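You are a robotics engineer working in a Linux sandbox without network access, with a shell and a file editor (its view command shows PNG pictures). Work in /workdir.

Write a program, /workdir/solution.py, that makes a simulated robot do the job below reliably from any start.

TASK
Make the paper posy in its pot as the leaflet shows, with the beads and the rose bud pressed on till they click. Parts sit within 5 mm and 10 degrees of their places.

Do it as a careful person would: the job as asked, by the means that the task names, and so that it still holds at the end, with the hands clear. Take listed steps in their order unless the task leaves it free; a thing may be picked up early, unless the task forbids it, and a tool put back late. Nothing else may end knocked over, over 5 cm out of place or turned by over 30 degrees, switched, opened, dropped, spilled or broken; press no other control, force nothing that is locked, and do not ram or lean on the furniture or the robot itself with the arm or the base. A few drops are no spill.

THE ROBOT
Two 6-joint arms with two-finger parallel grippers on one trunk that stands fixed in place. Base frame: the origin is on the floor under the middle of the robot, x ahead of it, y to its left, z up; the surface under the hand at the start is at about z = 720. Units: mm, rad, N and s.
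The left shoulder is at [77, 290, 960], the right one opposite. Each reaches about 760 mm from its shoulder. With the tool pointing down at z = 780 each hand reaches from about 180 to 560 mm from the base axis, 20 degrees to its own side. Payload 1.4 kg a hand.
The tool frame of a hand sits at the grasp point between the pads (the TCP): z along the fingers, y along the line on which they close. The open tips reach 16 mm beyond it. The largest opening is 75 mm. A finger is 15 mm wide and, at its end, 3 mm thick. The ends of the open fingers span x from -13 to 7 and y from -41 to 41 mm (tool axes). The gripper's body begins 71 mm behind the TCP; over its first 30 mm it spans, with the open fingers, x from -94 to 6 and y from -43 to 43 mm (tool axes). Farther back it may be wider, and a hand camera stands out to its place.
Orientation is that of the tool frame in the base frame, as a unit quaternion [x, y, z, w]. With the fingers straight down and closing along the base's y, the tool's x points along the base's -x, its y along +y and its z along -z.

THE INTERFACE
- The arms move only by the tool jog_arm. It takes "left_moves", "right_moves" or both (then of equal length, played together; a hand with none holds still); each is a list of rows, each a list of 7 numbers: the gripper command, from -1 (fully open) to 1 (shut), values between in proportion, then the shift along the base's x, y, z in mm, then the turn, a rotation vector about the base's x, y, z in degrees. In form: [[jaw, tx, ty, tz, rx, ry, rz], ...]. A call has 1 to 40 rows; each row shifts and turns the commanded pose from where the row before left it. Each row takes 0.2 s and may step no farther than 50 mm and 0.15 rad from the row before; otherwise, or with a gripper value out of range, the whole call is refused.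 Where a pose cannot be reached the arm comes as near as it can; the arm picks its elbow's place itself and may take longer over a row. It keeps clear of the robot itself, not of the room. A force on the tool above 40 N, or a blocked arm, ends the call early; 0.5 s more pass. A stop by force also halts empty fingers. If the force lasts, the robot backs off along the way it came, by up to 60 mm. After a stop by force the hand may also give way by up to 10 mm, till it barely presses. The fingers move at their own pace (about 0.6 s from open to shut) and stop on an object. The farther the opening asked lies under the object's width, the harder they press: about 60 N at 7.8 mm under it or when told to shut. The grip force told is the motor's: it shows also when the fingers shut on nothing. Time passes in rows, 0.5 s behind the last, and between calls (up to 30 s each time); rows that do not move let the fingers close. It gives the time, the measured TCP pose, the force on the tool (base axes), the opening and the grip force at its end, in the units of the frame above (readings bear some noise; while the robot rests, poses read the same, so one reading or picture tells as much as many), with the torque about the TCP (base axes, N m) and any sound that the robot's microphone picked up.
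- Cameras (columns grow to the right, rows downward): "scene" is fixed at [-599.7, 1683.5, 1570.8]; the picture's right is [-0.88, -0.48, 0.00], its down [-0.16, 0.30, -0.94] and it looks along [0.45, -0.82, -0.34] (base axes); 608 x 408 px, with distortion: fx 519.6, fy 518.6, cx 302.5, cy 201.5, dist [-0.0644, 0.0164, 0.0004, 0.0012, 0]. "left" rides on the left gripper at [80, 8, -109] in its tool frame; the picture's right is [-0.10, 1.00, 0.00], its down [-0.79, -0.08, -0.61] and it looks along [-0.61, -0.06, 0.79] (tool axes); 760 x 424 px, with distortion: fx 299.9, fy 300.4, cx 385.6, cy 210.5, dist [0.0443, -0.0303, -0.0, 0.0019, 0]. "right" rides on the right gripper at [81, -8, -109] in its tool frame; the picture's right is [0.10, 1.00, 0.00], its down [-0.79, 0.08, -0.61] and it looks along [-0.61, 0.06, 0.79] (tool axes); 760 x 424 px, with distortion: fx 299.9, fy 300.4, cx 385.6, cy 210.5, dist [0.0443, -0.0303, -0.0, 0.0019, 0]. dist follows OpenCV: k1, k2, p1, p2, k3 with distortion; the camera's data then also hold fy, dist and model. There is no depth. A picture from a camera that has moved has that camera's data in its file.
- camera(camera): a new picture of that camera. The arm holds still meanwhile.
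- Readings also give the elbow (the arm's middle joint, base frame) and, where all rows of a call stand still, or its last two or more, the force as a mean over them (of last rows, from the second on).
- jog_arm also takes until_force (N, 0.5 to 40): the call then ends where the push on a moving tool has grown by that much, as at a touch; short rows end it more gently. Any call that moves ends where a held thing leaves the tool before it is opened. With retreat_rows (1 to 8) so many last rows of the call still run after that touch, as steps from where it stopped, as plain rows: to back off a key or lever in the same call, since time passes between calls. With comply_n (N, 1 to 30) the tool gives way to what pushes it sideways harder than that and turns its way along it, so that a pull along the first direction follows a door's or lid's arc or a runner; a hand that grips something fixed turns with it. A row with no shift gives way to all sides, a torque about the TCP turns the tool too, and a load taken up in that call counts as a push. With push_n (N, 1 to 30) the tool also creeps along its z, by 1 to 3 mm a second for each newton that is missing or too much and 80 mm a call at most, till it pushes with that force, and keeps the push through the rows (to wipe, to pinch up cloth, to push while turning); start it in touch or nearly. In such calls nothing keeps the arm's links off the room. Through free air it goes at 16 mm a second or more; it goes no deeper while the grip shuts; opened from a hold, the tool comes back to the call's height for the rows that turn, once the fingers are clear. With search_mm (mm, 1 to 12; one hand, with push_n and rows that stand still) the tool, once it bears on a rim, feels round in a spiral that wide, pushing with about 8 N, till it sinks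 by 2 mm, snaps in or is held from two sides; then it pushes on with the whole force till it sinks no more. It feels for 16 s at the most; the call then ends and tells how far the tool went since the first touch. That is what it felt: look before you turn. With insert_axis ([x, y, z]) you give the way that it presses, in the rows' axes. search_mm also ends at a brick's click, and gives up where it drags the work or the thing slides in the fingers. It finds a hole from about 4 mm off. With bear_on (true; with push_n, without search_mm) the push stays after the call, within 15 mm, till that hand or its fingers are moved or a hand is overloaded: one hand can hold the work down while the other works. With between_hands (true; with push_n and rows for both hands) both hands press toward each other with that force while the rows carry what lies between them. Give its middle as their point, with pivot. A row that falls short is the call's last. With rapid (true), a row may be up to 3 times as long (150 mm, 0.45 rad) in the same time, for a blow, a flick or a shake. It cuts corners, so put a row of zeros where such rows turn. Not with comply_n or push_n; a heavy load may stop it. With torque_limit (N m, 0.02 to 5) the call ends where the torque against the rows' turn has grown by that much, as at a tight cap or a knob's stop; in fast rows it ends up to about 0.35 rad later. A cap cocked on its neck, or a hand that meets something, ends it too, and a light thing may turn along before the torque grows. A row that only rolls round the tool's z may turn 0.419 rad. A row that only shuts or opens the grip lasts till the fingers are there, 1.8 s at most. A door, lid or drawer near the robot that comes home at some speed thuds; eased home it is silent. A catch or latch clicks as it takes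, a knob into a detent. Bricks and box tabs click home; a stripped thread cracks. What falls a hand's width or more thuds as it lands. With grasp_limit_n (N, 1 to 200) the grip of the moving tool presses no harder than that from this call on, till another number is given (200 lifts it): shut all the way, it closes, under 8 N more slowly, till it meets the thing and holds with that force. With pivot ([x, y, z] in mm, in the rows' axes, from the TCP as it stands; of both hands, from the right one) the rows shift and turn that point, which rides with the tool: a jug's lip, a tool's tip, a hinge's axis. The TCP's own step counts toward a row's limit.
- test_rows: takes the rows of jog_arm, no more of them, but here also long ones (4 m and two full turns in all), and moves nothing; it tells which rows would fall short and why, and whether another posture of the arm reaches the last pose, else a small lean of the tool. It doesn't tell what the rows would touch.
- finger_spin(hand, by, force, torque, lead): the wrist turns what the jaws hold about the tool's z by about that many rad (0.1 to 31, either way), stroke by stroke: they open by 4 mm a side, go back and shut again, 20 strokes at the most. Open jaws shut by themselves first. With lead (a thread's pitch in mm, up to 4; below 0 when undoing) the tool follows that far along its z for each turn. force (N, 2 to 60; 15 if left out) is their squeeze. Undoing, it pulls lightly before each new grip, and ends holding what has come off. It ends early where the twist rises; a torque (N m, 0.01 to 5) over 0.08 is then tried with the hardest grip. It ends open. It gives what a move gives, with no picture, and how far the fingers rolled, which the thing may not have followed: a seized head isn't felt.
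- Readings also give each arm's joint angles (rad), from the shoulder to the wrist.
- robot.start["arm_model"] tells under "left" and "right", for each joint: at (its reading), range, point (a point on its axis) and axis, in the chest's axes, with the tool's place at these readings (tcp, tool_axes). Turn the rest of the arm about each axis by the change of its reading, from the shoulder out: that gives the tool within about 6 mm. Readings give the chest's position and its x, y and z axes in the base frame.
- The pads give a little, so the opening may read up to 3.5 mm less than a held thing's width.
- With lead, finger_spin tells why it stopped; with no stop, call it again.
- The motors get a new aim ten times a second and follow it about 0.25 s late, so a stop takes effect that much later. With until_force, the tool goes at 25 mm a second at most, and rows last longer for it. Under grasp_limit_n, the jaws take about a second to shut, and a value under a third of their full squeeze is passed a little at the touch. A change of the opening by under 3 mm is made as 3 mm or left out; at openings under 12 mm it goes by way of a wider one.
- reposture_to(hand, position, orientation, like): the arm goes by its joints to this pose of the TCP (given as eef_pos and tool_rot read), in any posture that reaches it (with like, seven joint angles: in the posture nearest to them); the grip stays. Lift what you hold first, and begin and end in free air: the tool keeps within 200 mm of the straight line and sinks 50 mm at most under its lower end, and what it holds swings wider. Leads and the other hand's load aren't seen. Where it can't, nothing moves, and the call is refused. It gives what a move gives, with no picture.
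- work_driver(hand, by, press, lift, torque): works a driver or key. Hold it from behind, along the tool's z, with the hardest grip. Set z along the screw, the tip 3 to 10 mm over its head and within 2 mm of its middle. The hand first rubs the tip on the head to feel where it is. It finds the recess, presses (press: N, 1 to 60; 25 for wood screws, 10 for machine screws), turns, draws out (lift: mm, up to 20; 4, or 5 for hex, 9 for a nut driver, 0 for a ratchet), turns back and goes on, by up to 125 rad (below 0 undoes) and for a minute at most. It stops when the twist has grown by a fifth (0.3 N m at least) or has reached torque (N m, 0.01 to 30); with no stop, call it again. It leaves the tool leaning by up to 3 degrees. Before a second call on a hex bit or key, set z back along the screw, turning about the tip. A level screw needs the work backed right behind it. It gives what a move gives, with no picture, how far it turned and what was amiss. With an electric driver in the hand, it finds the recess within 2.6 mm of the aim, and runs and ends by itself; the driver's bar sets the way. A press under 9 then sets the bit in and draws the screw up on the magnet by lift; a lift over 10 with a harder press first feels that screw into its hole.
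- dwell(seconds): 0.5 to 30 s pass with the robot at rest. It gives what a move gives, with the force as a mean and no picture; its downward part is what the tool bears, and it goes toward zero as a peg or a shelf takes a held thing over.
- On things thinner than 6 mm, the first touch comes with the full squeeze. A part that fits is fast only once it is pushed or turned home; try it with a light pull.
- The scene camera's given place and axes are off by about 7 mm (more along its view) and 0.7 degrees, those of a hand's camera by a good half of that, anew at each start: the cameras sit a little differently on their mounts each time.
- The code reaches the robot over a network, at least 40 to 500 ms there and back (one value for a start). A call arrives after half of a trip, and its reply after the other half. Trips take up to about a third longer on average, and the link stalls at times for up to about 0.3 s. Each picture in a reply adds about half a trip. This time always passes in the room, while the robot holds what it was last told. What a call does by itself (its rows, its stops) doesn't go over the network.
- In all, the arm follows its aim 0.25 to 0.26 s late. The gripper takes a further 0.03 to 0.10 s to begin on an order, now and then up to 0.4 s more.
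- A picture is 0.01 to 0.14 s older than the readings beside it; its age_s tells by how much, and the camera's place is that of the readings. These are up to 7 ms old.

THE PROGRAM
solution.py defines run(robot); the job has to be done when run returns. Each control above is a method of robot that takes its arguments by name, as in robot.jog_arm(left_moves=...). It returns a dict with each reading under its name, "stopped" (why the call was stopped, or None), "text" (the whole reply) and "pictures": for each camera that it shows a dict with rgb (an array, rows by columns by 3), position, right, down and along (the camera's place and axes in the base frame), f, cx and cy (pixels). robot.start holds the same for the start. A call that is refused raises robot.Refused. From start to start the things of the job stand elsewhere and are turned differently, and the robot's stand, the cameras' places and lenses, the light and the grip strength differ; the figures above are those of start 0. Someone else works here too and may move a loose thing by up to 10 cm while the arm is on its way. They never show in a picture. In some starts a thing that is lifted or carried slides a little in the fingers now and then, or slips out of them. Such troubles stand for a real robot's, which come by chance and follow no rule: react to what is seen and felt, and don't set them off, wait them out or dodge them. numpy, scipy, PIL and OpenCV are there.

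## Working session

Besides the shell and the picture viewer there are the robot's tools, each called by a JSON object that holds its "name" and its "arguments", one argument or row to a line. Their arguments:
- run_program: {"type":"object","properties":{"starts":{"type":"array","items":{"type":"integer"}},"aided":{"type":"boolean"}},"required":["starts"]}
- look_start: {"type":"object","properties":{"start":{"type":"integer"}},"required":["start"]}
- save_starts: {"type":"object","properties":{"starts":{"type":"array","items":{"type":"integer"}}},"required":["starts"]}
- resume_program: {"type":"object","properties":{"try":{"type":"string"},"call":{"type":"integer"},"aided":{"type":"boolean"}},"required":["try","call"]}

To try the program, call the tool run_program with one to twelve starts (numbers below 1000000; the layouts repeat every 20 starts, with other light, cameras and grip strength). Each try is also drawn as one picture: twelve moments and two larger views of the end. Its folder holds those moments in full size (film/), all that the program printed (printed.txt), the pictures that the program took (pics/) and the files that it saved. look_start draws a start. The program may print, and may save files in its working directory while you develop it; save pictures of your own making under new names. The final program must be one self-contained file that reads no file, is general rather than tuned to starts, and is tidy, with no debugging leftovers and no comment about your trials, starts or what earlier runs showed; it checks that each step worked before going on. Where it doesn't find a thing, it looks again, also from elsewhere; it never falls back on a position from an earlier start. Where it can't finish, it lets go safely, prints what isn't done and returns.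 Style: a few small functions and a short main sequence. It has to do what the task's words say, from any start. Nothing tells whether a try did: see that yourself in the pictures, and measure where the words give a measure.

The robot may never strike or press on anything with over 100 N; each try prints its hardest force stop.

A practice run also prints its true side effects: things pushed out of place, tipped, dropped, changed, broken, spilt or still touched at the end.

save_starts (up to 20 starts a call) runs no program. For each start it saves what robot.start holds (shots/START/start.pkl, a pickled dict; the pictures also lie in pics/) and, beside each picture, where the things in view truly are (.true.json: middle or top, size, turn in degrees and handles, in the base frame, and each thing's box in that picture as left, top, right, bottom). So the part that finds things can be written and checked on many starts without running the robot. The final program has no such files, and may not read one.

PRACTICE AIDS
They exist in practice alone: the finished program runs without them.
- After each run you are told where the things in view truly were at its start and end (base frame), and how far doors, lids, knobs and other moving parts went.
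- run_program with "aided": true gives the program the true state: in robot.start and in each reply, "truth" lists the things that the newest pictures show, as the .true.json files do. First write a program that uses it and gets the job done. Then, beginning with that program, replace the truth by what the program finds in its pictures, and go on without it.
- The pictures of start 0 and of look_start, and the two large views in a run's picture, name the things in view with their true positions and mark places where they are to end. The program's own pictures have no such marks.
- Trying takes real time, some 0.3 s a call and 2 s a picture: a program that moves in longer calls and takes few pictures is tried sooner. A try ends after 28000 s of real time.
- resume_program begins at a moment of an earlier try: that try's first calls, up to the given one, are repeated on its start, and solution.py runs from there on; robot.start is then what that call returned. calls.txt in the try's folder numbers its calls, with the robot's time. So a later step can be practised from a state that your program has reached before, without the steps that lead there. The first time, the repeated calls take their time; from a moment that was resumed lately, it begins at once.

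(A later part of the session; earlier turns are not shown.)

```bash
cd /workdir && cat dev/src/c_vision.py dev/src/d_arm.py
```

```text
# ---------------------------------------------------------------- pictures

class View:
    """A picture with its lens, the pose of its camera and a soft map for each colour."""

    def __init__(self, picture, camera, jaws=np.zeros((0, 3, 3))):
        self.lens = np.array([[picture["f"], 0, picture["cx"]],
                              [0, picture.get("fy", picture["f"]), picture["cy"]], [0, 0, 1]])
        self.distortion = np.array(picture.get("dist", np.zeros(5)), float)
        self.camera, self.give = camera, 0.4
        self.jaws, self.other_hand = jaws, jaws[:0]
        self.raw = picture["rgb"]
        rgb = self.raw.astype(np.float32)
        coarse = rgb[::6, ::6].reshape(-1, 3) + 1
        self.rgb = cv2.split(rgb / np.median(coarse / coarse.mean(1, keepdims=True), axis=0))
        r, g, b = (cv2.GaussianBlur(plane, (0, 0), 0.6) for plane in self.rgb)
        total = r + g + b + 30
        self.maps = np.uint8(255 * np.array([
            ramp((r - np.maximum(g, b)) / total, 0.14, 0.26),
            ramp((g - np.maximum(r, b)) / total, 0.015, 0.055),
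            ramp((g - b) / total, 0.17, 0.25) * ramp((r - g) / total, -0.04, 0.0),
            ramp(np.minimum(np.minimum(r, g), b), 40, 200),
            1 - ramp(np.maximum(np.maximum(r, g), b), 50, 140),
            ramp((g - b) / total, 0.04, 0.07) * ramp((r - g) / total, 0.02, 0.045)]))
        self.size = np.array(rgb.shape[1::-1])

    def free(self):
        """Ones where the view's own gripper doesn't stand in the picture."""
        mask = np.ones(self.size[::-1], np.uint8)
        for triangle in self.project(self.jaws):
            cv2.fillConvexPoly(mask, np.round(triangle).astype(np.int32), 0)
        return cv2.erode(mask, np.ones((15, 15)))

    def detail(self):
        """How much fine, colourless detail there is round each pixel: white paper shows by it even in the shade."""
        shade = np.log(np.min(self.rgb, 0) + 15)
        fine = abs(cv2.GaussianBlur(shade, (0, 0), 0.8) - cv2.GaussianBlur(shade, (0, 0), 2))
        coloured = cv2.dilate(self.maps[[RED, GREEN, YELLOW, WOOD]].max(0), np.ones((5, 5)))
        return np.uint8(ramp(cv2.GaussianBlur(fine, (0, 0), 2), 0.008, 0.05) * (255 - coloured))

    @property
    def eye(self):
        return self.camera[:3, 3]

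    def depth(self, points):
        return (points - self.eye) @ self.camera[:3, 2]

    def project(self, points):
        p = (np.asarray(points) - self.eye) @ self.camera[:3, :3]
        x, y = np.moveaxis(np.clip(p[..., :2] / np.maximum(p[..., 2:], 1), -1.7, 1.7), -1, 0)
        k1, k2, p1, p2, k3 = self.distortion
        s = x * x + y * y
        c = np.minimum(s, 2.5)
        bulge = 1 + c * (k1 + c * (k2 + c * k3))
        bent = np.stack([x * bulge + 2 * p1 * x * y + p2 * (s + 2 * x * x),
                         y * bulge + 2 * p2 * x * y + p1 * (s + 2 * y * y)], -1)
        return bent * self.lens[[0, 1], [0, 1]] + self.lens[:2, 2]

    def slopes(self, pixels):
        """Where the pixels' rays cross the plane one unit before the camera."""
        pixels = np.asarray(pixels, float).reshape(-1, 1, 2)
        return cv2.undistortPointsIter(pixels, self.lens, self.distortion, None, None, (3, 12, 1e-6))[:, 0]

    def rays(self, pixels):
        slopes = self.slopes(pixels)
        return unit(np.c_[slopes, np.ones(len(slopes))] @ self.camera[:3, :3].T)

    def holds(self, pixels, border=2):
        return ((pixels > border) & (pixels < self.size - 1 - border)).all(-1)


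def sample(planes, pixels):
    grid = pixels.astype(np.float32)
    return np.dstack([cv2.remap(plane, grid, None, cv2.INTER_LINEAR, borderMode=cv2.BORDER_REPLICATE) for plane in planes])


def cast(triangles, eye, rays):
    """Distance to the first triangle on each ray, and that triangle's number (-1 for none)."""
    a, b, c = np.moveaxis(triangles - eye, 1, 0)
    sides = np.stack([np.cross(b, c), np.cross(c, a), np.cross(a, b)])
    volume = (sides[0] * a).sum(1)
    sides = (sides / np.where(abs(volume) < 1e-6, 1e-6, volume)[:, None]).astype(np.float32)
    u, v, w = sides @ rays.T.astype(np.float32)
    nearness = (u + v + w) * ((u >= 0) & (v >= 0) & (w >= 0) & (abs(volume) >= 1e-6)[:, None])
    first = nearness.argmax(0)
    nearest = nearness[first, np.arange(len(rays))]
    return 1 / np.maximum(nearest, 1e-9), np.where(nearest > 0, first, -1)


def hidden(view, points, screens):
    """Tells the points that lie behind the view's own fingers or behind the given triangles."""
    blinds = np.concatenate([view.jaws, view.other_hand, *screens])
    pixels, outlines = view.project(points), view.project(np.ascontiguousarray(blinds.transpose(1, 0, 2)))
    near = ((outlines.max(0) > pixels.min(0) - 15) & (outlines.min(0) < pixels.max(0) + 15)).all(1)
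    if not near.any():
        return np.zeros(len(points), bool)
    return cast(blinds[near], view.eye, unit(points - view.eye))[0] < np.linalg.norm(points - view.eye, axis=1)


class Outline:
    """Points on those edges of a placed shape that a view shows, with the colours on either side."""

    def __init__(self, shape, corners, view, screens=(), spacing=2.5):
        triangles = corners[shape.faces]
        normals = np.cross(triangles[:, 1] - triangles[:, 0], triangles[:, 2] - triangles[:, 0])
        facing = (normals * (triangles[:, 0] - view.eye)).sum(1) > 0
        edges = shape.edges[shape.sharp | (facing[shape.sides[:, 0]] != facing[shape.sides[:, 1]])]
        ends = view.project(corners)[edges]
        lengths = np.linalg.norm(ends[:, 1] - ends[:, 0], axis=1) * view.holds(ends, -150).all(1)
        run = np.cumsum(lengths)
        marks = np.arange(spacing / 2, run[-1], spacing)
        which = np.searchsorted(run, marks)
        self.edges, self.share = edges[which], 1 - ((run[which] - marks) / lengths[which])[:, None]
        self.normal = unit(ends[which, 1] - ends[which, 0])[:, ::-1] * [1, -1]
        self.colours = np.zeros((len(marks), 2), int)
        self.view = view
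        self.keep(view.holds(self.pixels(corners), 3) & (view.depth(self.points(corners)) > 30))
        if len(self.edges):
            self.keep(self.visible(shape, corners, screens))

    def visible(self, shape, corners, screens):
        points, pixels, count = self.points(corners), self.pixels(corners), len(self.edges)
        eye = self.view.eye
        reach = np.linalg.norm(points - eye, axis=1)
        beside = self.view.rays(np.r_[pixels - 1.2 * self.normal, pixels + 1.2 * self.normal])
        distance, face = cast(corners[shape.faces], eye, np.r_[beside, unit(points - eye)])
        self.colours = np.where(face >= 0, shape.colours[face], -1)[:2 * count].reshape(2, -1).T
        covered = hidden(self.view, eye + beside * np.tile(reach, 2)[:, None], screens).reshape(2, -1).any(0)
        return (distance[2 * count:] > reach - 0.8) & ~covered & (self.colours.max(1) >= 0)

    def keep(self, mask):
        self.edges, self.share = self.edges[mask], self.share[mask]
        self.normal, self.colours = self.normal[mask], self.colours[mask]

    def points(self, corners):
        return corners[self.edges[:, 0]] * (1 - self.share) + corners[self.edges[:, 1]] * self.share

    def pixels(self, corners):
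        return self.view.project(self.points(corners))

    def profile(self, corners, steps):
        """Across each point: how sharply the picture changes, and how well the change suits the colours."""
        across = self.pixels(corners)[:, None] + steps[:, None] * self.normal[:, None]
        along = (self.normal[:, ::-1] * [1, -1])[:, None]
        rgb = sum(sample(self.view.rgb, across + k * along) for k in (-1, 0, 1)) / 3
        change = np.linalg.norm(np.roll(rgb, -1, 1) - np.roll(rgb, 1, 1), axis=2)
        change = cv2.GaussianBlur(change, (5, 1), 0.9)
        maps = sample(self.view.maps, across) / 255
        drop = np.roll(maps, 3, 1) - np.roll(maps, -3, 1)
        drop = np.dstack([drop, np.zeros(drop.shape[:2])])
        rows = np.arange(len(drop))
        suits = drop[rows, :, self.colours[:, 0]] - drop[rows, :, self.colours[:, 1]]
        pale = (self.colours.max(1, keepdims=True) == PALE) & (self.colours.min(1, keepdims=True) < 0)
        suits = np.clip(0.15 + 1.5 * suits, 0.6 * pale, 1)
        suits = np.where((self.colours[:, 0] == self.colours[:, 1])[:, None], 0.45, suits)
        contrast = change / (rgb.mean(2) + 25)
        return change, suits * ramp(contrast, 0.02, np.where(pale, 0.15, 0.22))

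    def search(self, corners, span):
        """Sets, for each point, where the picture's edge lies within span pixels and how sure that is."""
        if not len(self.edges):
            self.goal = self.weight = np.zeros(0)
            return
        steps = np.arange(-span - 1.5, span + 1.6, 0.5)
        change, merit = self.profile(corners, steps)
        peak = (change >= np.roll(change, 1, 1)) & (change > np.roll(change, -1, 1)) & (abs(steps) <= span)
        best = (merit * peak * np.exp(-0.7 * (steps / span) ** 2)).argmax(1)
        rows = np.arange(len(best))
        before, top, after = (change[rows, (best + k) % len(steps)] for k in (-1, 0, 1))
        offset = steps[best] + 0.25 * np.clip((after - before) / np.maximum(2 * top - before - after, 1e-6), -1, 1)
        self.goal = (self.pixels(corners) * self.normal).sum(1) + offset
        self.weight = (merit * peak)[rows, best]

    def misfit(self, corners):
        return (self.pixels(corners) * self.normal).sum(1) - self.goal


class Fit:
    """Moves shapes onto their edges in pictures. A sighting is (shape, view, place, screens): place(x) is the shape's
    pose and screens are triangles that may hide it. x starts at 0 and is about sigma at most."""

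    def __init__(self, sightings, sigma, spans=(5, 3, 2, 1.5), start=None):
        self.sightings, self.sigma = sightings, np.asarray(sigma, float)
        self.x = np.zeros(len(sigma)) if start is None else np.array(start, float)
        for span in spans:
            self.outlines = [Outline(shape, corners, view, screens)
                             for (shape, view, _, screens), corners in zip(sightings, self.corners(self.x))]
            for outline, corners in zip(self.outlines, self.corners(self.x)):
                outline.search(corners, span)
            self.settle(span)

    def corners(self, x):
        return [carry(place(x), shape.corners) for shape, _, place, _ in self.sightings]

    def misfit(self, x):
        return np.concatenate([outline.misfit(corners) for outline, corners in zip(self.outlines, self.corners(x))])

    def settle(self, span):
        merit = np.concatenate([outline.weight for outline in self.outlines])
        error = self.misfit(self.x)
        slope = np.array([(self.misfit(self.x + d) - error) / d.sum() for d in np.diag(self.sigma * 1e-3)]).T
        step = np.zeros(len(self.x))
        for scale in np.geomspace(span, max(span / 4, 0.45), 6):
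            weight = merit / (1 + ((error + slope @ step) / scale) ** 2) ** 2 / max(scale, 0.7) ** 2
            self.spread = np.linalg.inv(slope.T * weight @ slope + np.diag(self.sigma ** -2))
            step = -self.spread @ (slope.T * weight @ error + self.x / self.sigma ** 2)
        self.x = self.x + step
        agree = merit * (abs(error + slope @ step) < 0.9)
        self.counts = np.array([len(outline.weight) for outline in self.outlines])
        self.votes = np.array([share.sum() for share in np.split(agree, np.cumsum(self.counts)[:-1])])

    def support(self, which=slice(None)):
        """The share of the expected edges that the pictures bear out."""
        return self.votes[which].sum() / (self.counts[which].sum() + 10)


# ---------------------------------------------------------------- the arms

LINKS = [shift(), shift(x=20), shift(z=264), shift(245, 0, 60), shift(z=-74), shift()]
AXES = np.array([Z, Y, Y, Y, X, Z])
STRAIGHT = np.array([0, 0, 1, 1, 1, 0]) * np.pi / 2
DOWN = about(Y, 180)
FLANGE = DOWN @ shift(44, 0, 166.3)
LOWEST = np.array([-2.5, -1.5, 0.36, -1.52, 0.05, -2.04])
HIGHEST = np.array([2.5, 2.04, 3.0, 1.52, 3.09, 2.04])
WEIGHTS = np.array([0, 14.4, 9.6, 4.5, 3.4, 6.9])
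CENTRES = np.array([(0, 0, 0, 1), (0, 0, 132, 1), (122, 0, 30, 1), (0, 0, -74, 1), (0, 0, -20, 1), (-5, 0, -75, 1)])
SAG = np.array([0, 0.055, 0, 0.4, 1.0, 0]) * DEG                  # rad per N m that the readings don't show
GIVE = 1 / np.array([70, 70, 62, 15, 15, 12])                     # rad per N m between order and reading
FRICTION = np.array([3, 5.5, 5.5, 4.5, 4, 4]) / 1000              # rad that a moving joint trails its order
PLAY = 0.0023                                                     # rad of backlash each way in the first joint
TRAIL = 0.8 * FRICTION + PLAY * np.eye(6)[0]


def foot_of(side):
    return shift(60, -300 * side, 960)


def senses(side):
    return np.array([side, 1, 1, 1, -side, -side])


def frames(side, joints):
    """The poses of an arm's six links and of its tool, for one or many sets of joint angles."""
    t, chain = foot_of(side), []
    for link, axis, angle in zip(LINKS, AXES, np.moveaxis((joints - STRAIGHT) * senses(side), -1, 0)):
        k = pose(axes=np.cross(np.eye(3), axis)) - np.diag([0, 0, 0, 1])
        t = t @ link @ (np.eye(4) + np.multiply.outer(np.sin(angle), k) + np.multiply.outer(1 - np.cos(angle), k @ k))
        chain.append(t)
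    return np.stack(chain + [t @ FLANGE], -3)


def joints_for(side, tool):
    """The joint angles for one or many poses of the tool; nan where the arm is too short."""
    wrist = inverse(foot_of(side)) @ tool @ inverse(FLANGE)
    ahead, aside, up = np.moveaxis(wrist[..., :3, 3], -1, 0)
    swing = np.arctan2(aside, ahead)
    outward, across = (np.cos(a)[..., None] * wrist[..., 0, :3] + np.sin(a)[..., None] * wrist[..., 1, :3]
                       for a in (swing, swing + np.pi / 2))
    pitch = np.arctan2(outward[..., 2], wrist[..., 2, 2])
    x, z = np.hypot(ahead, aside) - 20 + 74 * np.sin(pitch), up + 74 * np.cos(pitch)
    span, upper, fore = np.hypot(x, z), 264, np.hypot(245, 60)
    with np.errstate(invalid="ignore"):
        shoulder = np.arctan2(x, z) - np.arccos((upper ** 2 + span ** 2 - fore ** 2) / (2 * upper * span))
        elbow = np.pi - np.arccos((upper ** 2 + fore ** 2 - span ** 2) / (2 * upper * fore)) + np.arctan2(60, 245)
    return np.stack([side * swing, shoulder, elbow, pitch + np.pi - shoulder - elbow,
                     np.pi / 2 + side * np.arcsin(np.clip(across[..., 2], -1, 1)),
                     -side * np.arctan2(across[..., 0], across[..., 1])], -1)


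def levers(side, chain, points):
    """How points (one for each link, or one for all) move per radian of each joint: joint, point, xyz."""
    axes = np.einsum("jab,jb->ja", chain[:6, :3, :3], AXES) * senses(side)[:, None]
    return np.cross(axes[:, None], np.atleast_2d(points) - chain[:6, None, :3, 3])


def weight_torques(side, joints):
    chain = frames(side, joints)
    centres = np.einsum("jab,jb->ja", chain[:6, :3], CENTRES)
    return -np.triu(levers(side, chain, centres)[..., 2]) @ WEIGHTS / 1000


class Arm:
    """Where an arm truly is, by its readings and its calibrated errors, and the orders that take it elsewhere."""

    def __init__(self, name, start):
        self.name, self.side = name, 1 if name == "right" else -1
        self.errors = np.array([np.zeros(6), SAG, np.zeros(6), np.zeros(6)])   # joints, sag, camera mount, arm's foot
        self.play, self.swing, self.jaw, self.held, self.grip = 0.0, None, -1.0, None, None
        self.bias, self.heading, self.push = np.zeros(6), np.zeros(6), np.zeros(3)
        self.read(start)
        self.order = self.motors
        picture = start["pictures"][name]
        axes = Rotation.from_matrix(np.transpose([picture["right"], picture["down"], picture["along"]])).as_matrix()
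        self.given_mount = inverse(frames(self.side, self.motors)[-1]) @ pose(picture["position"], axes)

    def read(self, reply):
        axes = Rotation.from_quat(reply[self.name + "_tool_rot"]).as_matrix()
        self.motors = joints_for(self.side, pose(reply[self.name + "_eef_pos"], axes))
        if not self.motors[2] > LOWEST[2]:
            self.motors = np.delete(reply[self.name + "_joint angles"], 2)
        self.opening = reply[self.name + "_width"]
        self.force = np.array(reply[self.name + "_force"])
        self.torque = np.array(reply[self.name + "_torque"])
        self.take_up_play(self.motors[0])

    def take_up_play(self, swing):
        if self.swing is not None:
            self.play = np.clip(self.play - (swing - self.swing), -PLAY, PLAY)
        self.swing = swing

    @property
    def posture(self):
        """The readings with the backlash, and the torques that the arm's weight puts on its joints."""
        return self.motors + np.eye(6)[0] * self.play, weight_torques(self.side, self.motors)

    def true_joints(self, readings, torques):
        return readings + self.errors[0] + self.errors[1] * torques

    @property
    def joints(self):
        return self.true_joints(*self.posture)

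    @property
    def footing(self):
        return foot_of(self.side) @ displace(self.errors[3]) @ inverse(foot_of(self.side))

    @property
    def mount(self):
        return nudge(self.given_mount, self.errors[2])

    def tool_at(self, joints):
        return self.footing @ frames(self.side, joints)[..., -1, :, :]

    @property
    def tool(self):
        return self.tool_at(self.joints)

    pose = tool

    @property
    def carried(self):
        """Points on the held thing and on what rides on it, in the tool's frame."""
        if self.held is None:
            return np.zeros((0, 3))
        skin = np.concatenate([carry(thing.pose, thing.shape.skin) for thing in self.held.family()])
        return carry(inverse(self.tool), skin[::len(skin) // 400 + 1])

    def reach(self, tool):
        return joints_for(self.side, inverse(self.footing) @ tool)

    def slack(self, joints):
        """How far the nearest joint is from its limit (rad); -1 out of reach."""
        motors = joints - self.errors[0]
        return np.nan_to_num(np.minimum(motors - LOWEST, HIGHEST - motors).min(-1), nan=-1)

    def motors_for(self, joints):
        rough = joints - self.errors[0]
        return rough - self.errors[1] * weight_torques(self.side, rough)

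    def deflection(self, joints, force):
        """The angles by which the orders must lead for the fingertips to exert this force."""
        chain = self.footing @ frames(self.side, joints)
        return GIVE * (levers(self.side, chain, carry(chain[-1], 12 * Z))[:, 0] @ force) / 1000

    def rows_to(self, orders):
        rows = []
        for order in orders:
            a, b = frames(self.side, np.array([self.order, order]))[:, -1]
            step = twist_between(a, b)
            count = int(max(np.linalg.norm(step[:3]) / 45, np.linalg.norm(step[3:]) / 0.14)) + 1
            rows += [[self.jaw, *map(float, step / count / IN_DEGREES)]] * count
            self.order = order
        return rows


class Trouble(Exception):
    """A step has gone wrong."""


class Robot:
    """The two arms and the calls that move them."""

    def __init__(self, link):
        self.link, self.clicks = link, 0
        self.arms = self.right, self.left = Arm("right", link.start), Arm("left", link.start)

    def other(self, arm):
        return self.left if arm is self.right else self.right

    def jog(self, arm, rows, **options):
        for first in range(0, len(rows), 40):
            reply = self.link.jog_arm(**{arm.name + "_moves": rows[first:first + 40]}, **options)
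            for each in self.arms:
                each.read(reply)
            self.clicks += "snap" in reply["text"] or "click" in reply["text"]
            heard(reply)
            if reply["stopped"] or "out of reach" in reply["text"]:
                arm.order, arm.bias = arm.motors, np.zeros(6)
                raise Trouble(f"the {arm.name} arm was stopped: {reply['stopped'] or 'out of reach'}")

    def follow(self, arm, path, rest=1):
        """Runs through a list of true joint angles, one a row, with the orders ahead by friction and push."""
        if (arm.slack(np.array(path)) < 0).any():
            raise Trouble(f"the {arm.name} arm can't reach that far")
        orders = []
        for joints, step in zip(path, np.diff([arm.joints, *path], axis=0)):
            arm.heading = np.clip(arm.heading + step / 0.0005, -1, 1)
            orders.append(arm.motors_for(joints) + TRAIL * arm.heading + arm.bias + arm.deflection(joints, arm.push))
            if abs(joints[0] - path[-1][0]) > 4 * PLAY:
                arm.take_up_play(joints[0] - arm.errors[0, 0])
        self.jog(arm, arm.rows_to(orders) + [[arm.jaw, 0, 0, 0, 0, 0, 0]] * rest)
        trace(arm, path[-1])

    def settle(self, arm, tool, tolerance, point=15 * Z, across=np.eye(3), tries=8):
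        """Goes straight to a pose, and again till a point of the tool is within tolerance of its place."""
        for attempt in range(tries):
            self.follow(arm, straight(arm, arm.tool, tool))
            miss = np.linalg.norm(across @ (carry(tool, point) - carry(arm.tool, point)))
            if miss < tolerance * (1 + 0.15 * attempt):
                break
            arm.bias = arm.bias + (0.6 if miss > 3 else 0.35) * (arm.reach(tool) - arm.joints)
        return miss

    def open(self, arm, width):
        arm.jaw = max(1 - (width + 0.4) / 37.5, -1.0)
        self.jog(arm, [[arm.jaw, 0, 0, 0, 0, 0, 0]] * 3)

    def shut(self, arm, force):
        arm.jaw = 1.0
        self.jog(arm, [[arm.jaw, 0, 0, 0, 0, 0, 0]] * 9, grasp_limit_n=force)

    def look(self, arm):
        picture = self.link.camera(camera=arm.name)["pictures"][arm.name]
        view = View(picture, arm.tool @ arm.mount, gripper(round(arm.opening)).triangles(arm.tool))
        view.arm, view.posture, view.tool, view.picture = arm, arm.posture, arm.tool, picture
        view.other_hand = gripper(round(self.other(arm).opening)).triangles(self.other(arm).tool)
        return view
```

```bash
cd /workdir && cat dev/src/e_calibrate.py dev/src/f_space.py
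```

```text
# ---------------------------------------------------------------- calibration

def find_fingers(arm, views):
    """Sets the camera's mount by the open fingers, which stand still in all views. Returns how sure it is."""
    still = dict(views[0].picture, rgb=np.median([view.raw for view in views], axis=0))
    tips = Shape(*[((boxes([FINGER[0] * [1, 1, 0, 0, 1], *FINGER[:3]]) + 37.5 * Y) * [1, side, 1], DARK) for side in (1, -1)])
    sighting = (tips, View(still, arm.given_mount), lambda x: arm.given_mount @ inverse(nudge(arm.given_mount, x)), ())
    fit = max((Fit([sighting], MOUNT_SPREAD, (12, 8, 5, 3, 2, 1.5), np.r_[guess, 0, 0, 0])
               for guess in (np.zeros(3), *np.eye(3) * 6, *np.eye(3) * -6)), key=Fit.support)
    arm.errors[2] = fit.x
    return fit.spread + np.diag([0.3, 0.3, 0.3, 0.002, 0.002, 0.002]) ** 2


def features(view):
    grey = cv2.cvtColor(view.raw, cv2.COLOR_RGB2GRAY)
    points, looks = cv2.SIFT_create(1200, contrastThreshold=0.02).detectAndCompute(grey, view.free)
    if len(points) < 20:
        return np.zeros((1, 2)), np.zeros((1, 128), np.float32), np.ones(1)
    return (view.slopes([np.subtract(point.pt, 0.25) for point in points]), np.sqrt(looks / looks.sum(1, keepdims=True)),
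            np.array([point.size for point in points]))


def matches(one, other):
    alike = one[1] @ other[1].T
    rows, best = np.arange(len(alike)), alike.argmax(1)
    mutual, first = alike.argmax(0)[best] == rows, alike[rows, best]
    alike[rows, best] = 0
    pairs = np.c_[rows, best][mutual & (1 - first < 0.55 * (1 - alike.max(1)))]
    if len(pairs) < 16:
        return pairs[:0]
    _, fits = cv2.findEssentialMat(one[0][pairs[:, 0]], other[0][pairs[:, 1]], np.eye(3), cv2.RANSAC, 0.999, 0.7 / 300)
    return pairs[fits[:, 0] > 0] if fits is not None and fits.sum() >= 14 else pairs[:0]


def landmarks(views):
    """Points seen in three views or more, and for each sighting of one: its view, its point, its slopes, its weight."""
    found = [features(view) for view in views]
    first = np.cumsum([0] + [len(f[0]) for f in found])
    links = np.concatenate([matches(found[i], found[j]) + first[[i, j]]
                            for i, j in itertools.combinations(range(len(views)), 2)])
    track = connected_components(coo_matrix((np.ones(len(links)), links.T), (first[-1],) * 2), directed=False)[1]
    slopes, sizes = (np.concatenate([f[k] for f in found]) for k in (0, 2))
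    source = np.repeat(np.arange(len(views)), np.diff(first))
    cameras = np.array([view.camera for view in views])[source]
    rays = unit(np.einsum("nij,nj->ni", cameras[:, :3, :3], np.c_[slopes, np.ones(len(slopes))]))
    points, members = [], []
    for number in np.flatnonzero(np.bincount(track) >= 3):
        seen = np.flatnonzero(track == number)
        across, eyes = np.eye(3) - rays[seen, :, None] * rays[seen, None], cameras[seen, :3, 3]
        if len(set(source[seen])) == len(seen) and np.linalg.eigvalsh(across.mean(0))[0] > 0.008:
            point = np.linalg.solve(across.sum(0), np.einsum("nij,nj->i", across, eyes))
            if 100 < ((point - eyes) * rays[seen]).sum(1).min() < 900:
                points.append(point)
                members.append(seen)
    if len(points) < 100:
        raise Trouble("the cameras see too little to calibrate the arms")
    seen = np.concatenate(members)
    which = np.repeat(np.arange(len(points)), [len(m) for m in members])
    return np.array(points), (source[seen], which, slopes[seen], 1 / (1 + (sizes[seen] / 5) ** 2))


def place_view(view, wobble=0.0):
    arm = view.arm
    view.tool = arm.tool_at(arm.true_joints(*view.posture) + wobble)
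    view.camera = view.tool @ arm.mount
    return view.camera


def camera_slopes(view, wobble):
    """How the view's camera moves with each of its arm's errors."""
    camera, errors, columns = place_view(view, wobble), view.arm.errors.reshape(-1), []
    for k in range(len(errors)):
        errors[k] += 1e-5
        columns.append(twist_between(camera, place_view(view, wobble)) / 1e-5)
        errors[k] -= 1e-5
    view.camera = camera
    return np.transpose(columns)


def normal_equations(cameras, points, sightings, scale):
    """Least squares of the sightings with the points solved out: matrix and gradient for the cameras' twists, a
    function that gives the points' step from these twists, and the errors in pixels."""
    source, which, slopes, weight = sightings
    axes, away = cameras[source, :3, :3], points[which] - cameras[source, :3, 3]
    p = np.einsum("nji,nj->ni", axes, away)
    error = 300 * (p[:, :2] / p[:, 2:] - slopes)
    miss = np.linalg.norm(error, axis=1)
    root = np.sqrt(weight / (1 + (miss / scale) ** 2))[:, None] / max(scale / 2, 0.5)
    by_point = axes.transpose(0, 2, 1)
    by_point = (by_point[:, :2] - (p[:, :2] / p[:, 2:])[..., None] * by_point[:, 2:]) * (300 * root / p[:, 2:])[..., None]
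    by_camera = np.concatenate([-by_point, np.cross(by_point, away[:, None])], 2)
    rows, count = np.arange(error.size + 1), len(error)
    a = bsr_matrix((by_camera, source, rows[:count + 1]), (2 * count, 6 * len(cameras)))
    b = bsr_matrix((by_point, which, rows[:count + 1]), (2 * count, 3 * len(points)))
    blocks = np.tile(np.eye(3) * 1e-6, (len(points), 1, 1))
    np.add.at(blocks, which, by_point.transpose(0, 2, 1) @ by_point)
    solve = bsr_matrix((np.linalg.inv(blocks), rows[:len(points)], rows[:len(points) + 1]))
    error, mixed = (error * root).ravel(), (b.T @ a).toarray()
    alone, along = solve @ (b.T @ error), solve @ mixed
    return ((a.T @ a).toarray() - mixed.T @ along, a.T @ error - mixed.T @ alone,
            lambda twists: -(alone + along @ twists).reshape(-1, 3), miss)


def calibrate(robot, views):
    """Finds the errors of both arms, by making all views agree on the landmarks that they share."""
    spreads = []
    for arm, foot in ((robot.right, 1e-3), (robot.left, 1)):
        mount = find_fingers(arm, [view for view in views if view.arm is arm])
        spreads += [np.eye(6) * (2.5 * DEG) ** 2, np.diag(0.3 * SAG + 0.02 * DEG) ** 2, mount,
                    np.diag(foot * np.repeat([15, 0.7 * DEG], 3)) ** 2]
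    for view in views:
        place_view(view)
        view.jaws = gripper(75).triangles(view.tool)
    points, sightings = landmarks(views)
    prior = np.linalg.inv(block_diag(*spreads, np.eye(6 * len(views)) * (0.05 * DEG) ** 2))
    x = np.zeros(len(prior))
    for scale in np.r_[np.geomspace(30, 0.5, 9), 0.5, 0.5]:
        slope = np.zeros((len(views), 6, len(x)))
        for k, view in enumerate(views):
            own, first = camera_slopes(view, x[48 + 6 * k:][:6]), 24 * robot.arms.index(view.arm)
            slope[k, :, first:first + 24], slope[k, :, 48 + 6 * k:54 + 6 * k] = own, own[:, :6]
        slope = slope.reshape(-1, len(x))
        matrix, gradient, follow, miss = normal_equations(np.array([v.camera for v in views]), points, sightings, scale)
        step = -np.linalg.solve(slope.T @ matrix @ slope + prior, slope.T @ gradient + prior @ x)
        x, points = x + step, points + follow(slope @ step)
        for arm, change in zip(robot.arms, step[:48].reshape(2, 4, 6)):
            arm.errors += change
    if np.median(miss) > 0.8:
        raise Trouble("the views of the two arms don't agree")
    for k, view in enumerate(views):
        place_view(view, x[48 + 6 * k:][:6])
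        view.jaws = gripper(75).triangles(view.tool)
    note("calibrated", len(points), len(miss), np.median(miss), x[48:].reshape(-1, 6).std(0) / DEG)
    return points


MOUNT_SPREAD = np.repeat([5, 0.4 * DEG], 3)




# ---------------------------------------------------------------- free space

def balls(a, b, radius):
    count = int(np.linalg.norm(np.subtract(b, a)) / (1.3 * radius)) + 2
    return np.c_[np.linspace(a, b, count), np.full(count, radius)]


LINK_BALLS = [(1, balls((0, 0, 60), (0, 0, 264), 40)), (2, balls((0, 0, 60), (245, 0, 60), 36)),
              (3, balls((0, 0, 0), (70, 0, -20), 34)), (3, balls((45, 0, -74), (70, 0, -74), 38))]


@functools.lru_cache(None)
def hand_balls(side, opening):
    """Balls (x, y, z, radius) that fill the hand, in the tool's frame."""
    rows = [balls((-81, y, -73), (-5, y, -73), 14) for y in (-41, -20, 0, 20, 41)]
    rows += [balls((-44, 0, -100), (-44, 0, -175), 35), balls((-10, 0, -123), (70, 0, -123), 13),
             balls((86, -16 * side, -120), (86, 0, -120), 22)]
    z = FINGER[0, 4] - 1
    while z > -60:
        back, front, inner, outer = (np.interp(-z, -FINGER[:, 4], column) for column in FINGER.T[:4])
        r = (outer - inner) / 2
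        rows += [balls((back + r, y, z), (front - r, y, z), r) for y in np.array([1, -1]) * (opening / 2 + inner + r)]
        z -= max(1.3 * r, 3)
    return np.concatenate(rows)


def arm_balls(arm, joints, opening, carried=np.zeros((0, 3))):
    """Centres (posture, ball, xyz) and radii of the balls that fill an arm and what it carries."""
    chain = arm.footing @ frames(arm.side, np.atleast_2d(joints))
    groups = [*LINK_BALLS, (6, hand_balls(arm.side, round(opening))), (6, np.c_[carried, np.ones(len(carried))])]
    centres = [group[:, :3] @ chain[:, k, :3, :3].transpose(0, 2, 1) + chain[:, k, None, :3, 3] for k, group in groups]
    return np.concatenate(centres, 1), np.concatenate([group[:, 3] for _, group in groups])


def block(frame, low, high):
    return inverse(frame @ pose(np.add(low, high) / 2)), np.subtract(high, low) / 2


def furniture(bench, leaflet):
    """Blocks for the two walls, the leaflets, the card rack and the robot's trunk."""
    return [block(bench, (-600, -500, -50), (400, -420, 900)), block(bench, (299, -500, -50), (400, 900, 900)),
            block(leaflet, (0, -217, 0), (120, 217, 310)),
            block(bench @ shift(x=88) @ about(Y, 30), (0, 400, 0), (120, 900, 310)),
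            block(bench, (-162, 356, 0), (93, 490, 30)), block(bench, (-152, 364, 0), (80, 480, 148)),
            block(np.eye(4), (-300, -390, 0), (140, 390, 905))]


class Space:
    """Tells how far an arm keeps from the table, the furniture, the given points of things and the other arm."""

    def __init__(self, bench, blocks, points, other=None, postures=()):
        self.level, self.blocks, self.clouds = inverse(bench)[2], blocks, [(cKDTree(points), 0)]
        if other is not None:
            centres, radii = arm_balls(other, np.array([other.joints, *postures]), other.opening, other.carried)
            around = unit(grid_of(*[(-1, 0, 1)] * 3).reshape(-1, 3))
            self.clouds.append((cKDTree((centres[:, :, None] + radii[:, None, None] * around).reshape(-1, 3)), 28))

    def gap(self, arm, joints, opening, carried=np.zeros((0, 3)), most=15.0):
        """The least distance for each posture, less what has to be kept from furniture and arm; at most most."""
        centres, radii = arm_balls(arm, joints, opening, carried)
        gaps = np.minimum((centres @ self.level[:3] + self.level[3] - radii).min(1), most)
        for frame, half in self.blocks:
            outside = abs(carry(frame, centres)) - half
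            distance = np.linalg.norm(np.maximum(outside, 0), axis=2) + np.minimum(outside.max(2), 0)
            gaps = np.minimum(gaps, (distance - radii - np.minimum(radii, 8)).min(1))
        for tree, keep in self.clouds:
            for group in (radii < 7, radii >= 7):
                rest = gaps > -5
                distance = tree.query(centres[rest][:, group], distance_upper_bound=radii[group].max() + keep + most)[0]
                gaps[rest] = np.minimum(gaps[rest], (distance - radii[group]).min(1) - keep)
        return gaps

    def rate(self, arm, tools, opening):
        """The gap and the joints' slack for an array of tool poses; the gap is -9 where the slack is too small."""
        joints = arm.reach(tools)
        slack = arm.slack(joints)
        gaps, usable = np.full(slack.shape, -9.0), slack > 0.06
        if usable.any():
            distinct, back = np.unique(joints[usable].round(4), axis=0, return_inverse=True)
            gaps[usable] = np.concatenate([self.gap(arm, part, opening) for part in
                                           np.array_split(distinct, len(distinct) // 400 + 1)])[back.ravel()]
        return gaps, slack


def sweep(arm, corners, step=22.0):
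    """Postures along straight lines in joint space, about step mm apart at the hand and slower at the end."""
    path = []
    for a, b in zip(corners, corners[1:]):
        tools = arm.tool_at(np.linspace(a, b, 9))
        moves = np.array([twist_between(s, t) for s, t in zip(tools, tools[1:])])
        length = 8 * max(np.linalg.norm(moves[:, :3], axis=1).max(), 210 * np.linalg.norm(moves[:, 3:], axis=1).max(),
                         150 * abs(b - a).max() / 8)
        count = int(length / step) + 1
        shares = np.arange(1, count + 1) / count
        if count > 1 or length > step / 3:
            shares = np.r_[shares[:-1], 1 - 0.5 / count, 1 - 0.15 / count, 1]
        path += list(a + np.outer(shares, b - a))


def straight(arm, a, b, step=5.0):
    """Postures that take the tool along a straight line from pose a to pose b."""
    twist = twist_between(a, b)
    count = int(max(np.linalg.norm(twist[:3]), 200 * np.linalg.norm(twist[3:])) / step) + 1
    return arm.reach(np.array([nudge(a, twist * share) for share in np.arange(1, count + 1) / count]))


def aimed(place, yaw, pitch, lean=0):
    """A tool pose that heads yaw degrees to the left, pitch forward from straight down and leans sideways."""
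    return pose(place) @ about(Z, yaw) @ about(Y, -pitch) @ about(X, lean) @ DOWN


def home(arm):
    return arm.reach(aimed((270, -300 * arm.side, 1020), 0, 15))


def detour(arm, joints, dice):
    """A posture near the given one: lifted and drawn back, or bent toward home, and otherwise changed by chance."""
    tool, size = arm.tool_at(joints), dice.uniform(0.15, 1)
    if dice.random() < 0.5:
        return joints + size * (0.4 * dice.normal(size=6) + dice.random() * (home(arm) - joints))
    ways = np.array([Z, -tool[:3, 2], unit((foot_of(arm.side) - tool)[:3, 3] * [1, 1, 0])])
    return arm.reach(pose(size * (110 * dice.random(3) ** 2 @ ways + 30 * dice.normal(size=3))) @ tool)


def route(space, arm, goal, effort=500):
    """A clear path of postures to the goal, or None. Trees of detours grow from both ends till they meet."""
    ends, hand = np.array([arm.joints, goal]), (arm.opening, arm.carried)
    gaps, dice = space.gap(arm, ends, *hand), np.random.default_rng()

    def clear(a, b):
        fine = sweep(arm, [a, b], 9.0)[::-1]
        away = np.linalg.norm(arm.tool_at(fine)[:, None, :3, 3] - arm.tool_at(ends)[:, :3, 3], axis=2)
        needed = np.minimum((gaps - 1.5 + 0.1 * away).min(1), 13)
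        return all((space.gap(arm, fine[k::6], *hand) >= needed[k::6]).all() for k in range(min(len(fine), 6)))

    def shortened(corners):
        far = next(k for k in range(len(corners) - 1, 0, -1) if k == 1 or clear(corners[0], corners[k]))
        return [corners[0], *(shortened(corners[far:]) if far < len(corners) - 1 else corners[far:])]

    if clear(*ends):
        return sweep(arm, ends)
    trees = [[[end]] for end in ends]
    for k in range(effort):
        own, other = trees[k % 2], trees[1 - k % 2]
        branch = own[int(len(own) * dice.random() ** 2)]
        tip = detour(arm, branch[-1], dice)
        if arm.slack(tip) > 0.05 and clear(branch[-1], tip):
            own.append([*branch, tip])
            for meeting in sorted(other, key=lambda way: np.linalg.norm(way[-1] - tip) * dice.uniform(1, 2))[:2]:
                if clear(tip, meeting[-1]):
                    return sweep(arm, shortened([*own[-1], *meeting[::-1]][::1 - 2 * (k % 2)]))
    return None


# Where each hand looks from at first, for the right one: place, yaw, pitch and lean. The left one's are mirrored.
SURVEY = [((250, -300, 1000), 0, 0, 0), ((290, -300, 975), -35, 5, -12), ((400, -300, 985), -25, 22, -15),
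          ((480, -270, 985), 20, 28, 10), ((410, -190, 1020), 55, 18, 0), ((330, -130, 965), -20, -8, 12),
          ((470, -80, 965), -10, 30, -10), ((470, -20, 950), 50, 32, 18), ((340, -10, 925), 85, -6, -14),
          ((290, -90, 1010), 25, 28, -22), ((260, -150, 945), 60, 12, 22)]


def survey(robot):
    views = []
    for arm in robot.arms:
        robot.follow(arm, sweep(arm, [arm.joints, home(arm)]))
    for arm in robot.arms:
        for (x, y, z), yaw, pitch, lean in SURVEY:
            tool = aimed((x, y * arm.side, z), yaw * arm.side, pitch, lean * arm.side)
            robot.follow(arm, sweep(arm, [arm.joints, arm.reach(tool)]), rest=2)
            views.append(robot.look(arm))
        robot.follow(arm, sweep(arm, [arm.joints, home(arm)]))
    return views
```

```bash
cd /workdir && cat dev/src/g_find.py
```

```text
# ---------------------------------------------------------------- finding the things

class Thing:
    """A part or fixture that rides on its parent: the bench, a hand or another part. A loose part has a colour to find
    it by, and lies as rest tells in about one of its turns."""

    def __init__(self, things, name, shape, colour=None, turns=(0,), rest=np.eye(4)):
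        things.append(self)
        self.name, self.form, self.colour, self.turns, self.rest = name, shape, colour, turns, rest
        self.things = things
        self.parent = self.local = self.hinge = self.give = self.last = self.forms = None
        self.shape = shape
        self.height = shape.corners[:, 2].max()
        self.middle = Z * self.height / 2
        self.radius = np.linalg.norm(shape.corners - self.middle, axis=1).max()

    def attach(self, parent, place, give=(0,) * 6, hinge=None):
        """give tells by how many mm and degrees it may be off, along and about the axes of the hinge."""
        self.parent, self.local = parent, place if parent is None else inverse(parent.pose) @ place
        self.hinge = self.local if hinge is None else inverse(parent.pose) @ hinge
        self.give, self.shape, self.forms = give * IN_DEGREES, self.form, [self.form]
        return self

    def family(self):
        """The thing and all that rides on it."""
        return [self, *[rider for thing in self.things if thing.parent is self and thing.local is not None for rider in thing.family()]]

    def lose(self):
        self.last, self.local, self.shape = self.last if self.pose is None else self.pose, None, self.form

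    @property
    def pose(self):
        """None while it isn't known."""
        if self.parent is None or self.local is None:
            return self.local
        outer = self.parent.pose
        return None if outer is None else outer @ self.local

    @property
    def centre(self):
        return carry(self.pose, self.middle)


def level_map(views, stains, frame, xs, ys, known=()):
    """The mean of the stains, one for each view, at each point of a grid in the frame's plane, apart from known things."""
    points = carry(frame, grid_of(xs, ys, [0.0])[:, :, 0])
    total, weight = 0, 0.5
    for view, stain in zip(views, stains):
        pixels, free = view.project(points), view.free.copy()
        for corners in known:
            outline = view.project(corners[view.depth(corners) > 30])
            if len(outline) > 2:
                hull = np.int32(cv2.convexHull(np.float32(outline)))
                cv2.polylines(cv2.fillConvexPoly(free, hull, 0), [hull], True, 0, 4)
        value, free = np.moveaxis(sample([stain, free], pixels), -1, 0)
        seen = free * view.holds(pixels) * (view.depth(points) > 60) * (300 / np.linalg.norm(points - view.eye, axis=2)) ** 2
        total, weight = total + value * seen / 255, weight + seen
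    return total / weight


def peaks(scores, apart, count):
    tops = np.argwhere((scores == cv2.dilate(scores, np.ones((apart, apart)))) & (scores > 0.05))
    return tops[np.argsort(-scores[tuple(tops.T)])][:count]


def best_views(views, point, count, screens_for=lambda view: ()):
    """The nearest views that show the point."""
    around = point + np.r_[np.eye(3), -np.eye(2, 3)] * 8
    near = sorted(views, key=lambda view: np.linalg.norm(view.eye - point))
    shown = (view for view in near if view.depth(point) > 50 and view.holds(view.project(point), 12)
             and hidden(view, around, screens_for(view)).mean() < 0.5)
    return list(itertools.islice(shown, count))


LEAF_PLACES = [shift(0, y, 6) for y in (-134, -200, -266)]
STEM_PLACES = [shift(0, y, 6) for y in (175, 225, 275, 125)]
RACKED = [(LEAF, t) for t in LEAF_PLACES] + list(zip([SHORT_STEM] * 3 + [LONG_STEM], STEM_PLACES))


def find_bench(views):
    """The pose of the bench, by the row of leaves and stems and by their racks."""
    xs, ys = np.arange(330, 700, 3.0), np.arange(-650, 480, 3.0)
    green = cv2.GaussianBlur(level_map(views, [view.maps[GREEN] for view in views], shift(z=TABLE + 62), xs, ys), (0, 0), 1)
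    guesses = grid_of(np.arange(400, 630, 3.0), np.arange(-300, 100, 3.0), np.arange(-10, 10.1, 1) * DEG).reshape(-1, 3)
    scores = 0
    for _, t in RACKED:
        x, y = guesses[:, 0] - t[1, 3] * np.sin(guesses[:, 2]), guesses[:, 1] + t[1, 3] * np.cos(guesses[:, 2])
        scores = scores + np.sqrt(green[np.int32((x - xs[0]) / 3 + 0.5), np.int32((y - ys[0]) / 3 + 0.5)])
    x, y, yaw = guesses[scores.argmax()]
    rough = shift(x, y, TABLE) @ turn(Z * yaw)
    sightings = [(shape, view, lambda x, t=t: nudge(rough, x) @ t, ()) for shape, t in RACKED
                 for view in best_views(views, carry(rough @ t, 60 * Z), 4)]
    sigma = np.repeat([15, 1.5 * DEG], 3)
    fit = max((Fit(sightings, sigma, (9, 5, 3), [0, 0, z, 0, 0, 0]) for z in (-14, 0, 14)), key=Fit.support)
    sightings += [(RACKS, view, lambda x: nudge(rough, x), ()) for view in views]
    fit = Fit(sightings, sigma, (3, 2, 1.5), fit.x)
    note("bench", nudge(rough, fit.x)[:3, 3], fit.x[3:] / DEG, fit.support())
    if fit.support() < 0.2:
        raise Trouble("the racks weren't found")
    return nudge(rough, fit.x)


def find_leaflet(bench, views, landmarks):
    """The pose of the leaflet's foot (x into the sheet, z up along it), by its print and its white edge."""
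    x, y, z = carry(inverse(bench), landmarks).T
    terms, ahead = np.c_[np.ones(len(y)), y, z], (x > 60) & (x < 290) & (abs(y) < 300) & (z > 10)
    weight = ahead * 1.0
    for _ in range(20):
        plane = np.linalg.lstsq(terms * weight[:, None], x * weight, rcond=None)[0]
        weight = ahead / np.hypot(1, (terms @ plane - x) / 2)
    sheet = bench @ shift(plane[0]) @ turn(-Z * np.arctan(plane[1])) @ turn(Y * np.arctan(plane[2]))
    ys = np.arange(-400, 400, 3.0)
    white = level_map(views, [view.maps[PALE] for view in views], sheet @ about(Y, -90), np.arange(6, 40, 3.0), ys).mean(0)
    return sheet @ shift(y=ys[70 + np.convolve(white, np.ones(141), "valid").argmax()])


def band_shade(place, view):
    """How much lighter a bud's top half is than its foot half: below 0 if it lies so, for the top has a dark band."""
    across = np.cross(Z, carry(inverse(place), view.eye))
    spots = grid_of([-3, 0, 3], [5, 7, 9, 11, 16, 18, 20, 22])
    points = 8 * unit(np.cross(across, Z)) + spots[..., :1] * unit(across) + spots[..., 1:] * Z
    red = sample(view.rgb[:1], view.project(carry(place, points))) + 1
    return np.log(red[:, 4:].mean() / red[:, :4].mean())


class Scene:
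    """The bench and all things on it."""

    def __init__(self, robot, views, landmarks):
        self.robot, self.bench = robot, find_bench(views)
        self.leaflet = find_leaflet(self.bench, views, landmarks)
        self.things = []
        new = functools.partial(Thing, self.things)
        self.racks = new("racks", RACKS).attach(None, self.bench)
        racked = [new("leaf" if shape is LEAF else "stem", shape).attach(self.racks, self.bench @ t, RACKED_GIVE)
                  for shape, t in RACKED]
        self.leaves, self.stems, self.long_stem = racked[:3], racked[3:6], racked[6]
        self.pot = new("pot", POT, GREEN, range(0, 120, 15))
        self.cups = [new("large cup", LARGE_CUP, RED, (0, 36)), new("middle cup", MIDDLE_CUP, RED, (0, 36)),
                     new("small cup", SMALL_CUP, RED, (0, 45))]
        self.bud = new("bud", BUD, RED, (0, 45, 90, 135), ON_ITS_SIDE)
        self.calyx = new("calyx", CALYX, GREEN, (0, 24, 48))
        self.flowers = [new("star flower", FLOWER, PALE, (0, 20, 40)) for _ in range(3)]
        self.beads = [new("bead", BEAD, YELLOW) for _ in range(3)]
        self.loose = self.things[self.things.index(self.pot):]

    def placed(self, without=()):
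        return [thing for thing in self.things if thing.pose is not None and thing not in without]

    def standing(self, without=()):
        """The things that are in no hand, apart from these and what rides on them."""
        held = [arm.held for arm in self.robot.arms if arm.held is not None]
        return self.placed([rider for thing in (*without, *held) for rider in thing.family()])

    def space(self, without=(), other=None, postures=()):
        points = np.concatenate([carry(thing.pose, thing.shape.skin) for thing in self.standing(without)])
        return Space(self.bench, furniture(self.bench, self.leaflet), points, other, postures)

    def way_to(self, thing):
        """The direction from which a thing is taken."""
        return (self.bench if thing.parent is self.racks else thing.pose)[:3, 2]

    def lay(self, thing, place):
        thing.attach(self.racks, place, LYING_GIVE, pose(carry(place, thing.middle), self.bench[:3, :3]))

    def screens(self, view, point, radius, without=()):
        """The triangles of the things that may stand between a view and a ball round the point."""
        line, found = point - view.eye, [LEAFLET.triangles(self.leaflet)]
        for thing in self.placed(without):
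            nearest = view.eye + line * np.clip((thing.centre - view.eye) @ line / (line @ line), 0, 1)
            if np.linalg.norm(thing.centre - nearest) < thing.radius + radius:
                found.append(thing.shape.triangles(thing.pose))
        return found

    def fit_lying(self, thing, views, spot):
        """The pose and support of the thing if it lies about this spot (x, y) of the bench."""
        def place(x):
            return self.bench @ shift(*(spot + x[:2]), x[2]) @ turn(Z * x[3]) @ thing.rest

        def screens(view):
            return self.screens(view, centre, thing.radius, [thing])

        centre = carry(place(np.zeros(4)), thing.middle)
        sightings = [(thing.shape, view, place, screens(view)) for view in best_views(views, centre, 6, screens)]
        if not sightings:
            return None, 0.0
        sigma = [8, 8, 0.5, 3]
        fit = max((Fit(sightings[:3], sigma, (7, 4, 2), [0, 0, 0, angle * DEG]) for angle in thing.turns), key=Fit.support)
        if 0.4 * SURE < fit.support() < 1.3 * SURE:
            fit = max((Fit(sightings[:3], sigma, (7, 4, 2), [x, y, 0, angle * DEG]) for angle in thing.turns
                       for x, y in ((0, 0), (9, 0), (-9, 0), (0, 9), (0, -9))), key=Fit.support)
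        fit = Fit(sightings, sigma, (3, 1.5), fit.x)
        if thing is self.bud and sum(band_shade(place(fit.x), view) for _, view, _, _ in sightings[:3]) > 0:
            fit = Fit(sightings, sigma, (3, 1.5), fit.x + [0, 0, 0, np.pi])
        return place(fit.x), fit.support()

    def spots(self, thing, views, count):
        """Where on the bench the views show the thing's colour, apart from the things that are known."""
        xs, ys = np.arange(-240, 290, 3.0), np.arange(-410, 355, 3.0)
        height = 62 if thing is self.pot else carry(thing.rest, thing.middle)[2]
        known = [carry(other.pose, other.shape.corners) for other in self.placed([thing, self.racks])]
        known += [*carry(self.bench, RACKS.corners).reshape(2, -1, 3), carry(self.leaflet, LEAFLET_FACE)]
        stains = [view.detail if thing.colour == PALE else view.maps[thing.colour] for view in views]
        scores = level_map(views, stains, self.bench @ shift(z=height), xs, ys, known)
        scores = cv2.GaussianBlur(scores, (0, 0), thing.radius / (5.5 if thing.colour == PALE else 9))
        places = grid_of(xs, ys)
        return places[tuple(peaks(scores, 9, count).T)]

    def find(self, thing, views):
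        """Looks for a loose thing anywhere on the table, and tells whether it was found."""
        place, support = None, 0.0
        thing.lose()
        for spot in self.spots(thing, views, 7):
            place, support = max((place, support), self.fit_lying(thing, views, spot), key=lambda fit: fit[1])
            if support > 1.5 * SURE and thing.colour != RED:
                break
        note(thing.name, None if place is None else np.round(place[:2, 3]), support)
        if support > SURE and thing is self.pot and thing.last is not None:
            place = max((place @ about(Z, angle) for angle in (0, 120, 240)), key=lambda t: t[:3, 0] @ thing.last[:3, 0])
        if support > SURE:
            self.lay(thing, place)
        return support > SURE

    def level(self, views):
        """Sets the height and the tilt of the bench by the parts that lie on it."""
        things = [thing for thing in self.placed() if thing in self.loose]
        for thing in things:
            thing.give = np.array([3, 3, 3, 0, 0, 6]) * IN_DEGREES
            self.refine([thing], best_views(views, thing.centre, 8), (3, 2, 1.5))
        feet = np.array([(thing.local @ inverse(thing.rest))[:3, 3] for thing in things] + [(0, -200, 0), (0, 200, 0)])
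        terms, weight = np.c_[np.ones(len(feet)), feet[:, :2]], np.ones(len(feet))
        for _ in range(5):
            plane = np.linalg.lstsq(terms * weight[:, None], feet[:, 2] * weight, rcond=None)[0]
            weight = 1 / np.hypot(1, (terms @ plane - feet[:, 2]) / 0.7)
        note("level", plane[0], plane[1:] / DEG, terms @ plane - feet[:, 2])
        self.bench = self.racks.local = self.bench @ shift(z=plane[0]) @ turn([plane[2], -plane[1], 0])
        for thing, foot in zip(things, feet):
            self.lay(thing, self.bench @ shift(z=-foot[2]) @ thing.local)

    def refine(self, things, views, spans=(5, 3, 2, 1.5)):
        """Fits the things to the views, as far as they give. Returns each one's support."""
        gives = np.concatenate([thing.give for thing in things] + [[view.give] * 3 for view in views])
        free = gives > 0

        def spread(x):
            full = np.zeros(len(gives))
            full[free] = x
            return full

        def local(thing, x):
            return thing.hinge @ displace(spread(x)[6 * things.index(thing):][:6]) @ inverse(thing.hinge) @ thing.local

        parents = {thing: thing.parent.pose for thing in things}

        def place(thing, x):
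            return (place(thing.parent, x) if thing.parent in things else parents[thing]) @ local(thing, x)

        sightings = [(thing.shape, view, lambda x, t=thing, k=k: pose(spread(x)[6 * len(things) + 3 * k:][:3]) @ place(t, x),
                      self.screens(view, thing.centre, thing.radius, [thing]))
                     for thing in things for k, view in enumerate(views)]
        fit = Fit(sightings, gives[free], spans)
        for thing in things:
            thing.local = local(thing, fit.x)
        return [fit.support(slice(k * len(views), (k + 1) * len(views))) for k in range(len(things))]

    def align(self, view, things):
        """Shifts a view so that it shows the things where they are held to be."""
        fit = Fit([(thing.shape, view, lambda x, t=thing.pose: pose(x) @ t, self.screens(view, thing.centre, thing.radius, [thing]))
                   for thing in things], [3, 3, 3], (7, 4, 2, 1.5))
        view.camera, view.jaws = pose(-fit.x) @ view.camera, view.jaws - fit.x
        return fit.x

    def search(self, thing, views, twists, enough=1.0):
        """Fits a thing from each of these twists (mm and degrees, in its hinge's axes) till the support is enough."""
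        first, best = thing.local, (-1.0,)
        for number, twist in enumerate(twists):
            for thing.shape in thing.forms:
                thing.local = thing.hinge @ displace(twist * IN_DEGREES) @ inverse(thing.hinge) @ first
                support, = self.refine([thing], views, (7, 4, 2, 1.5))
                best = max(best, (support - 0.07 * (number > 0), support, thing.local, thing.shape), key=lambda fit: fit[0])
            if best[0] > enough:
                break
        _, support, thing.local, thing.shape = best
        return support

    @contextlib.contextmanager
    def imagined(self):
        """Takes back whatever is done to the things meanwhile."""
        states = [dict(vars(thing)) for thing in self.things]
        try:
            yield
        finally:
            for thing, state in zip(self.things, states):
                vars(thing).update(state)


TABLE, SURE = 720, 0.3
ON_ITS_SIDE = shift(-13.6, 0, 8.3) @ about(Y, 90)
RACKED_GIVE, LYING_GIVE = (0.8, 0.8, 0.4, 0.25, 0.25, 0.2), (2.5, 2.5, 1, 0, 0, 6)
LEAFLET = Shape((boxes([(0, 3, -210, 210, 0), (0, 3, -210, 210, 300)]), PALE))
LEAFLET_FACE = grid_of([-4], np.linspace(-223, 223, 12), np.linspace(0, 310, 9)).reshape(-1, 3)
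```

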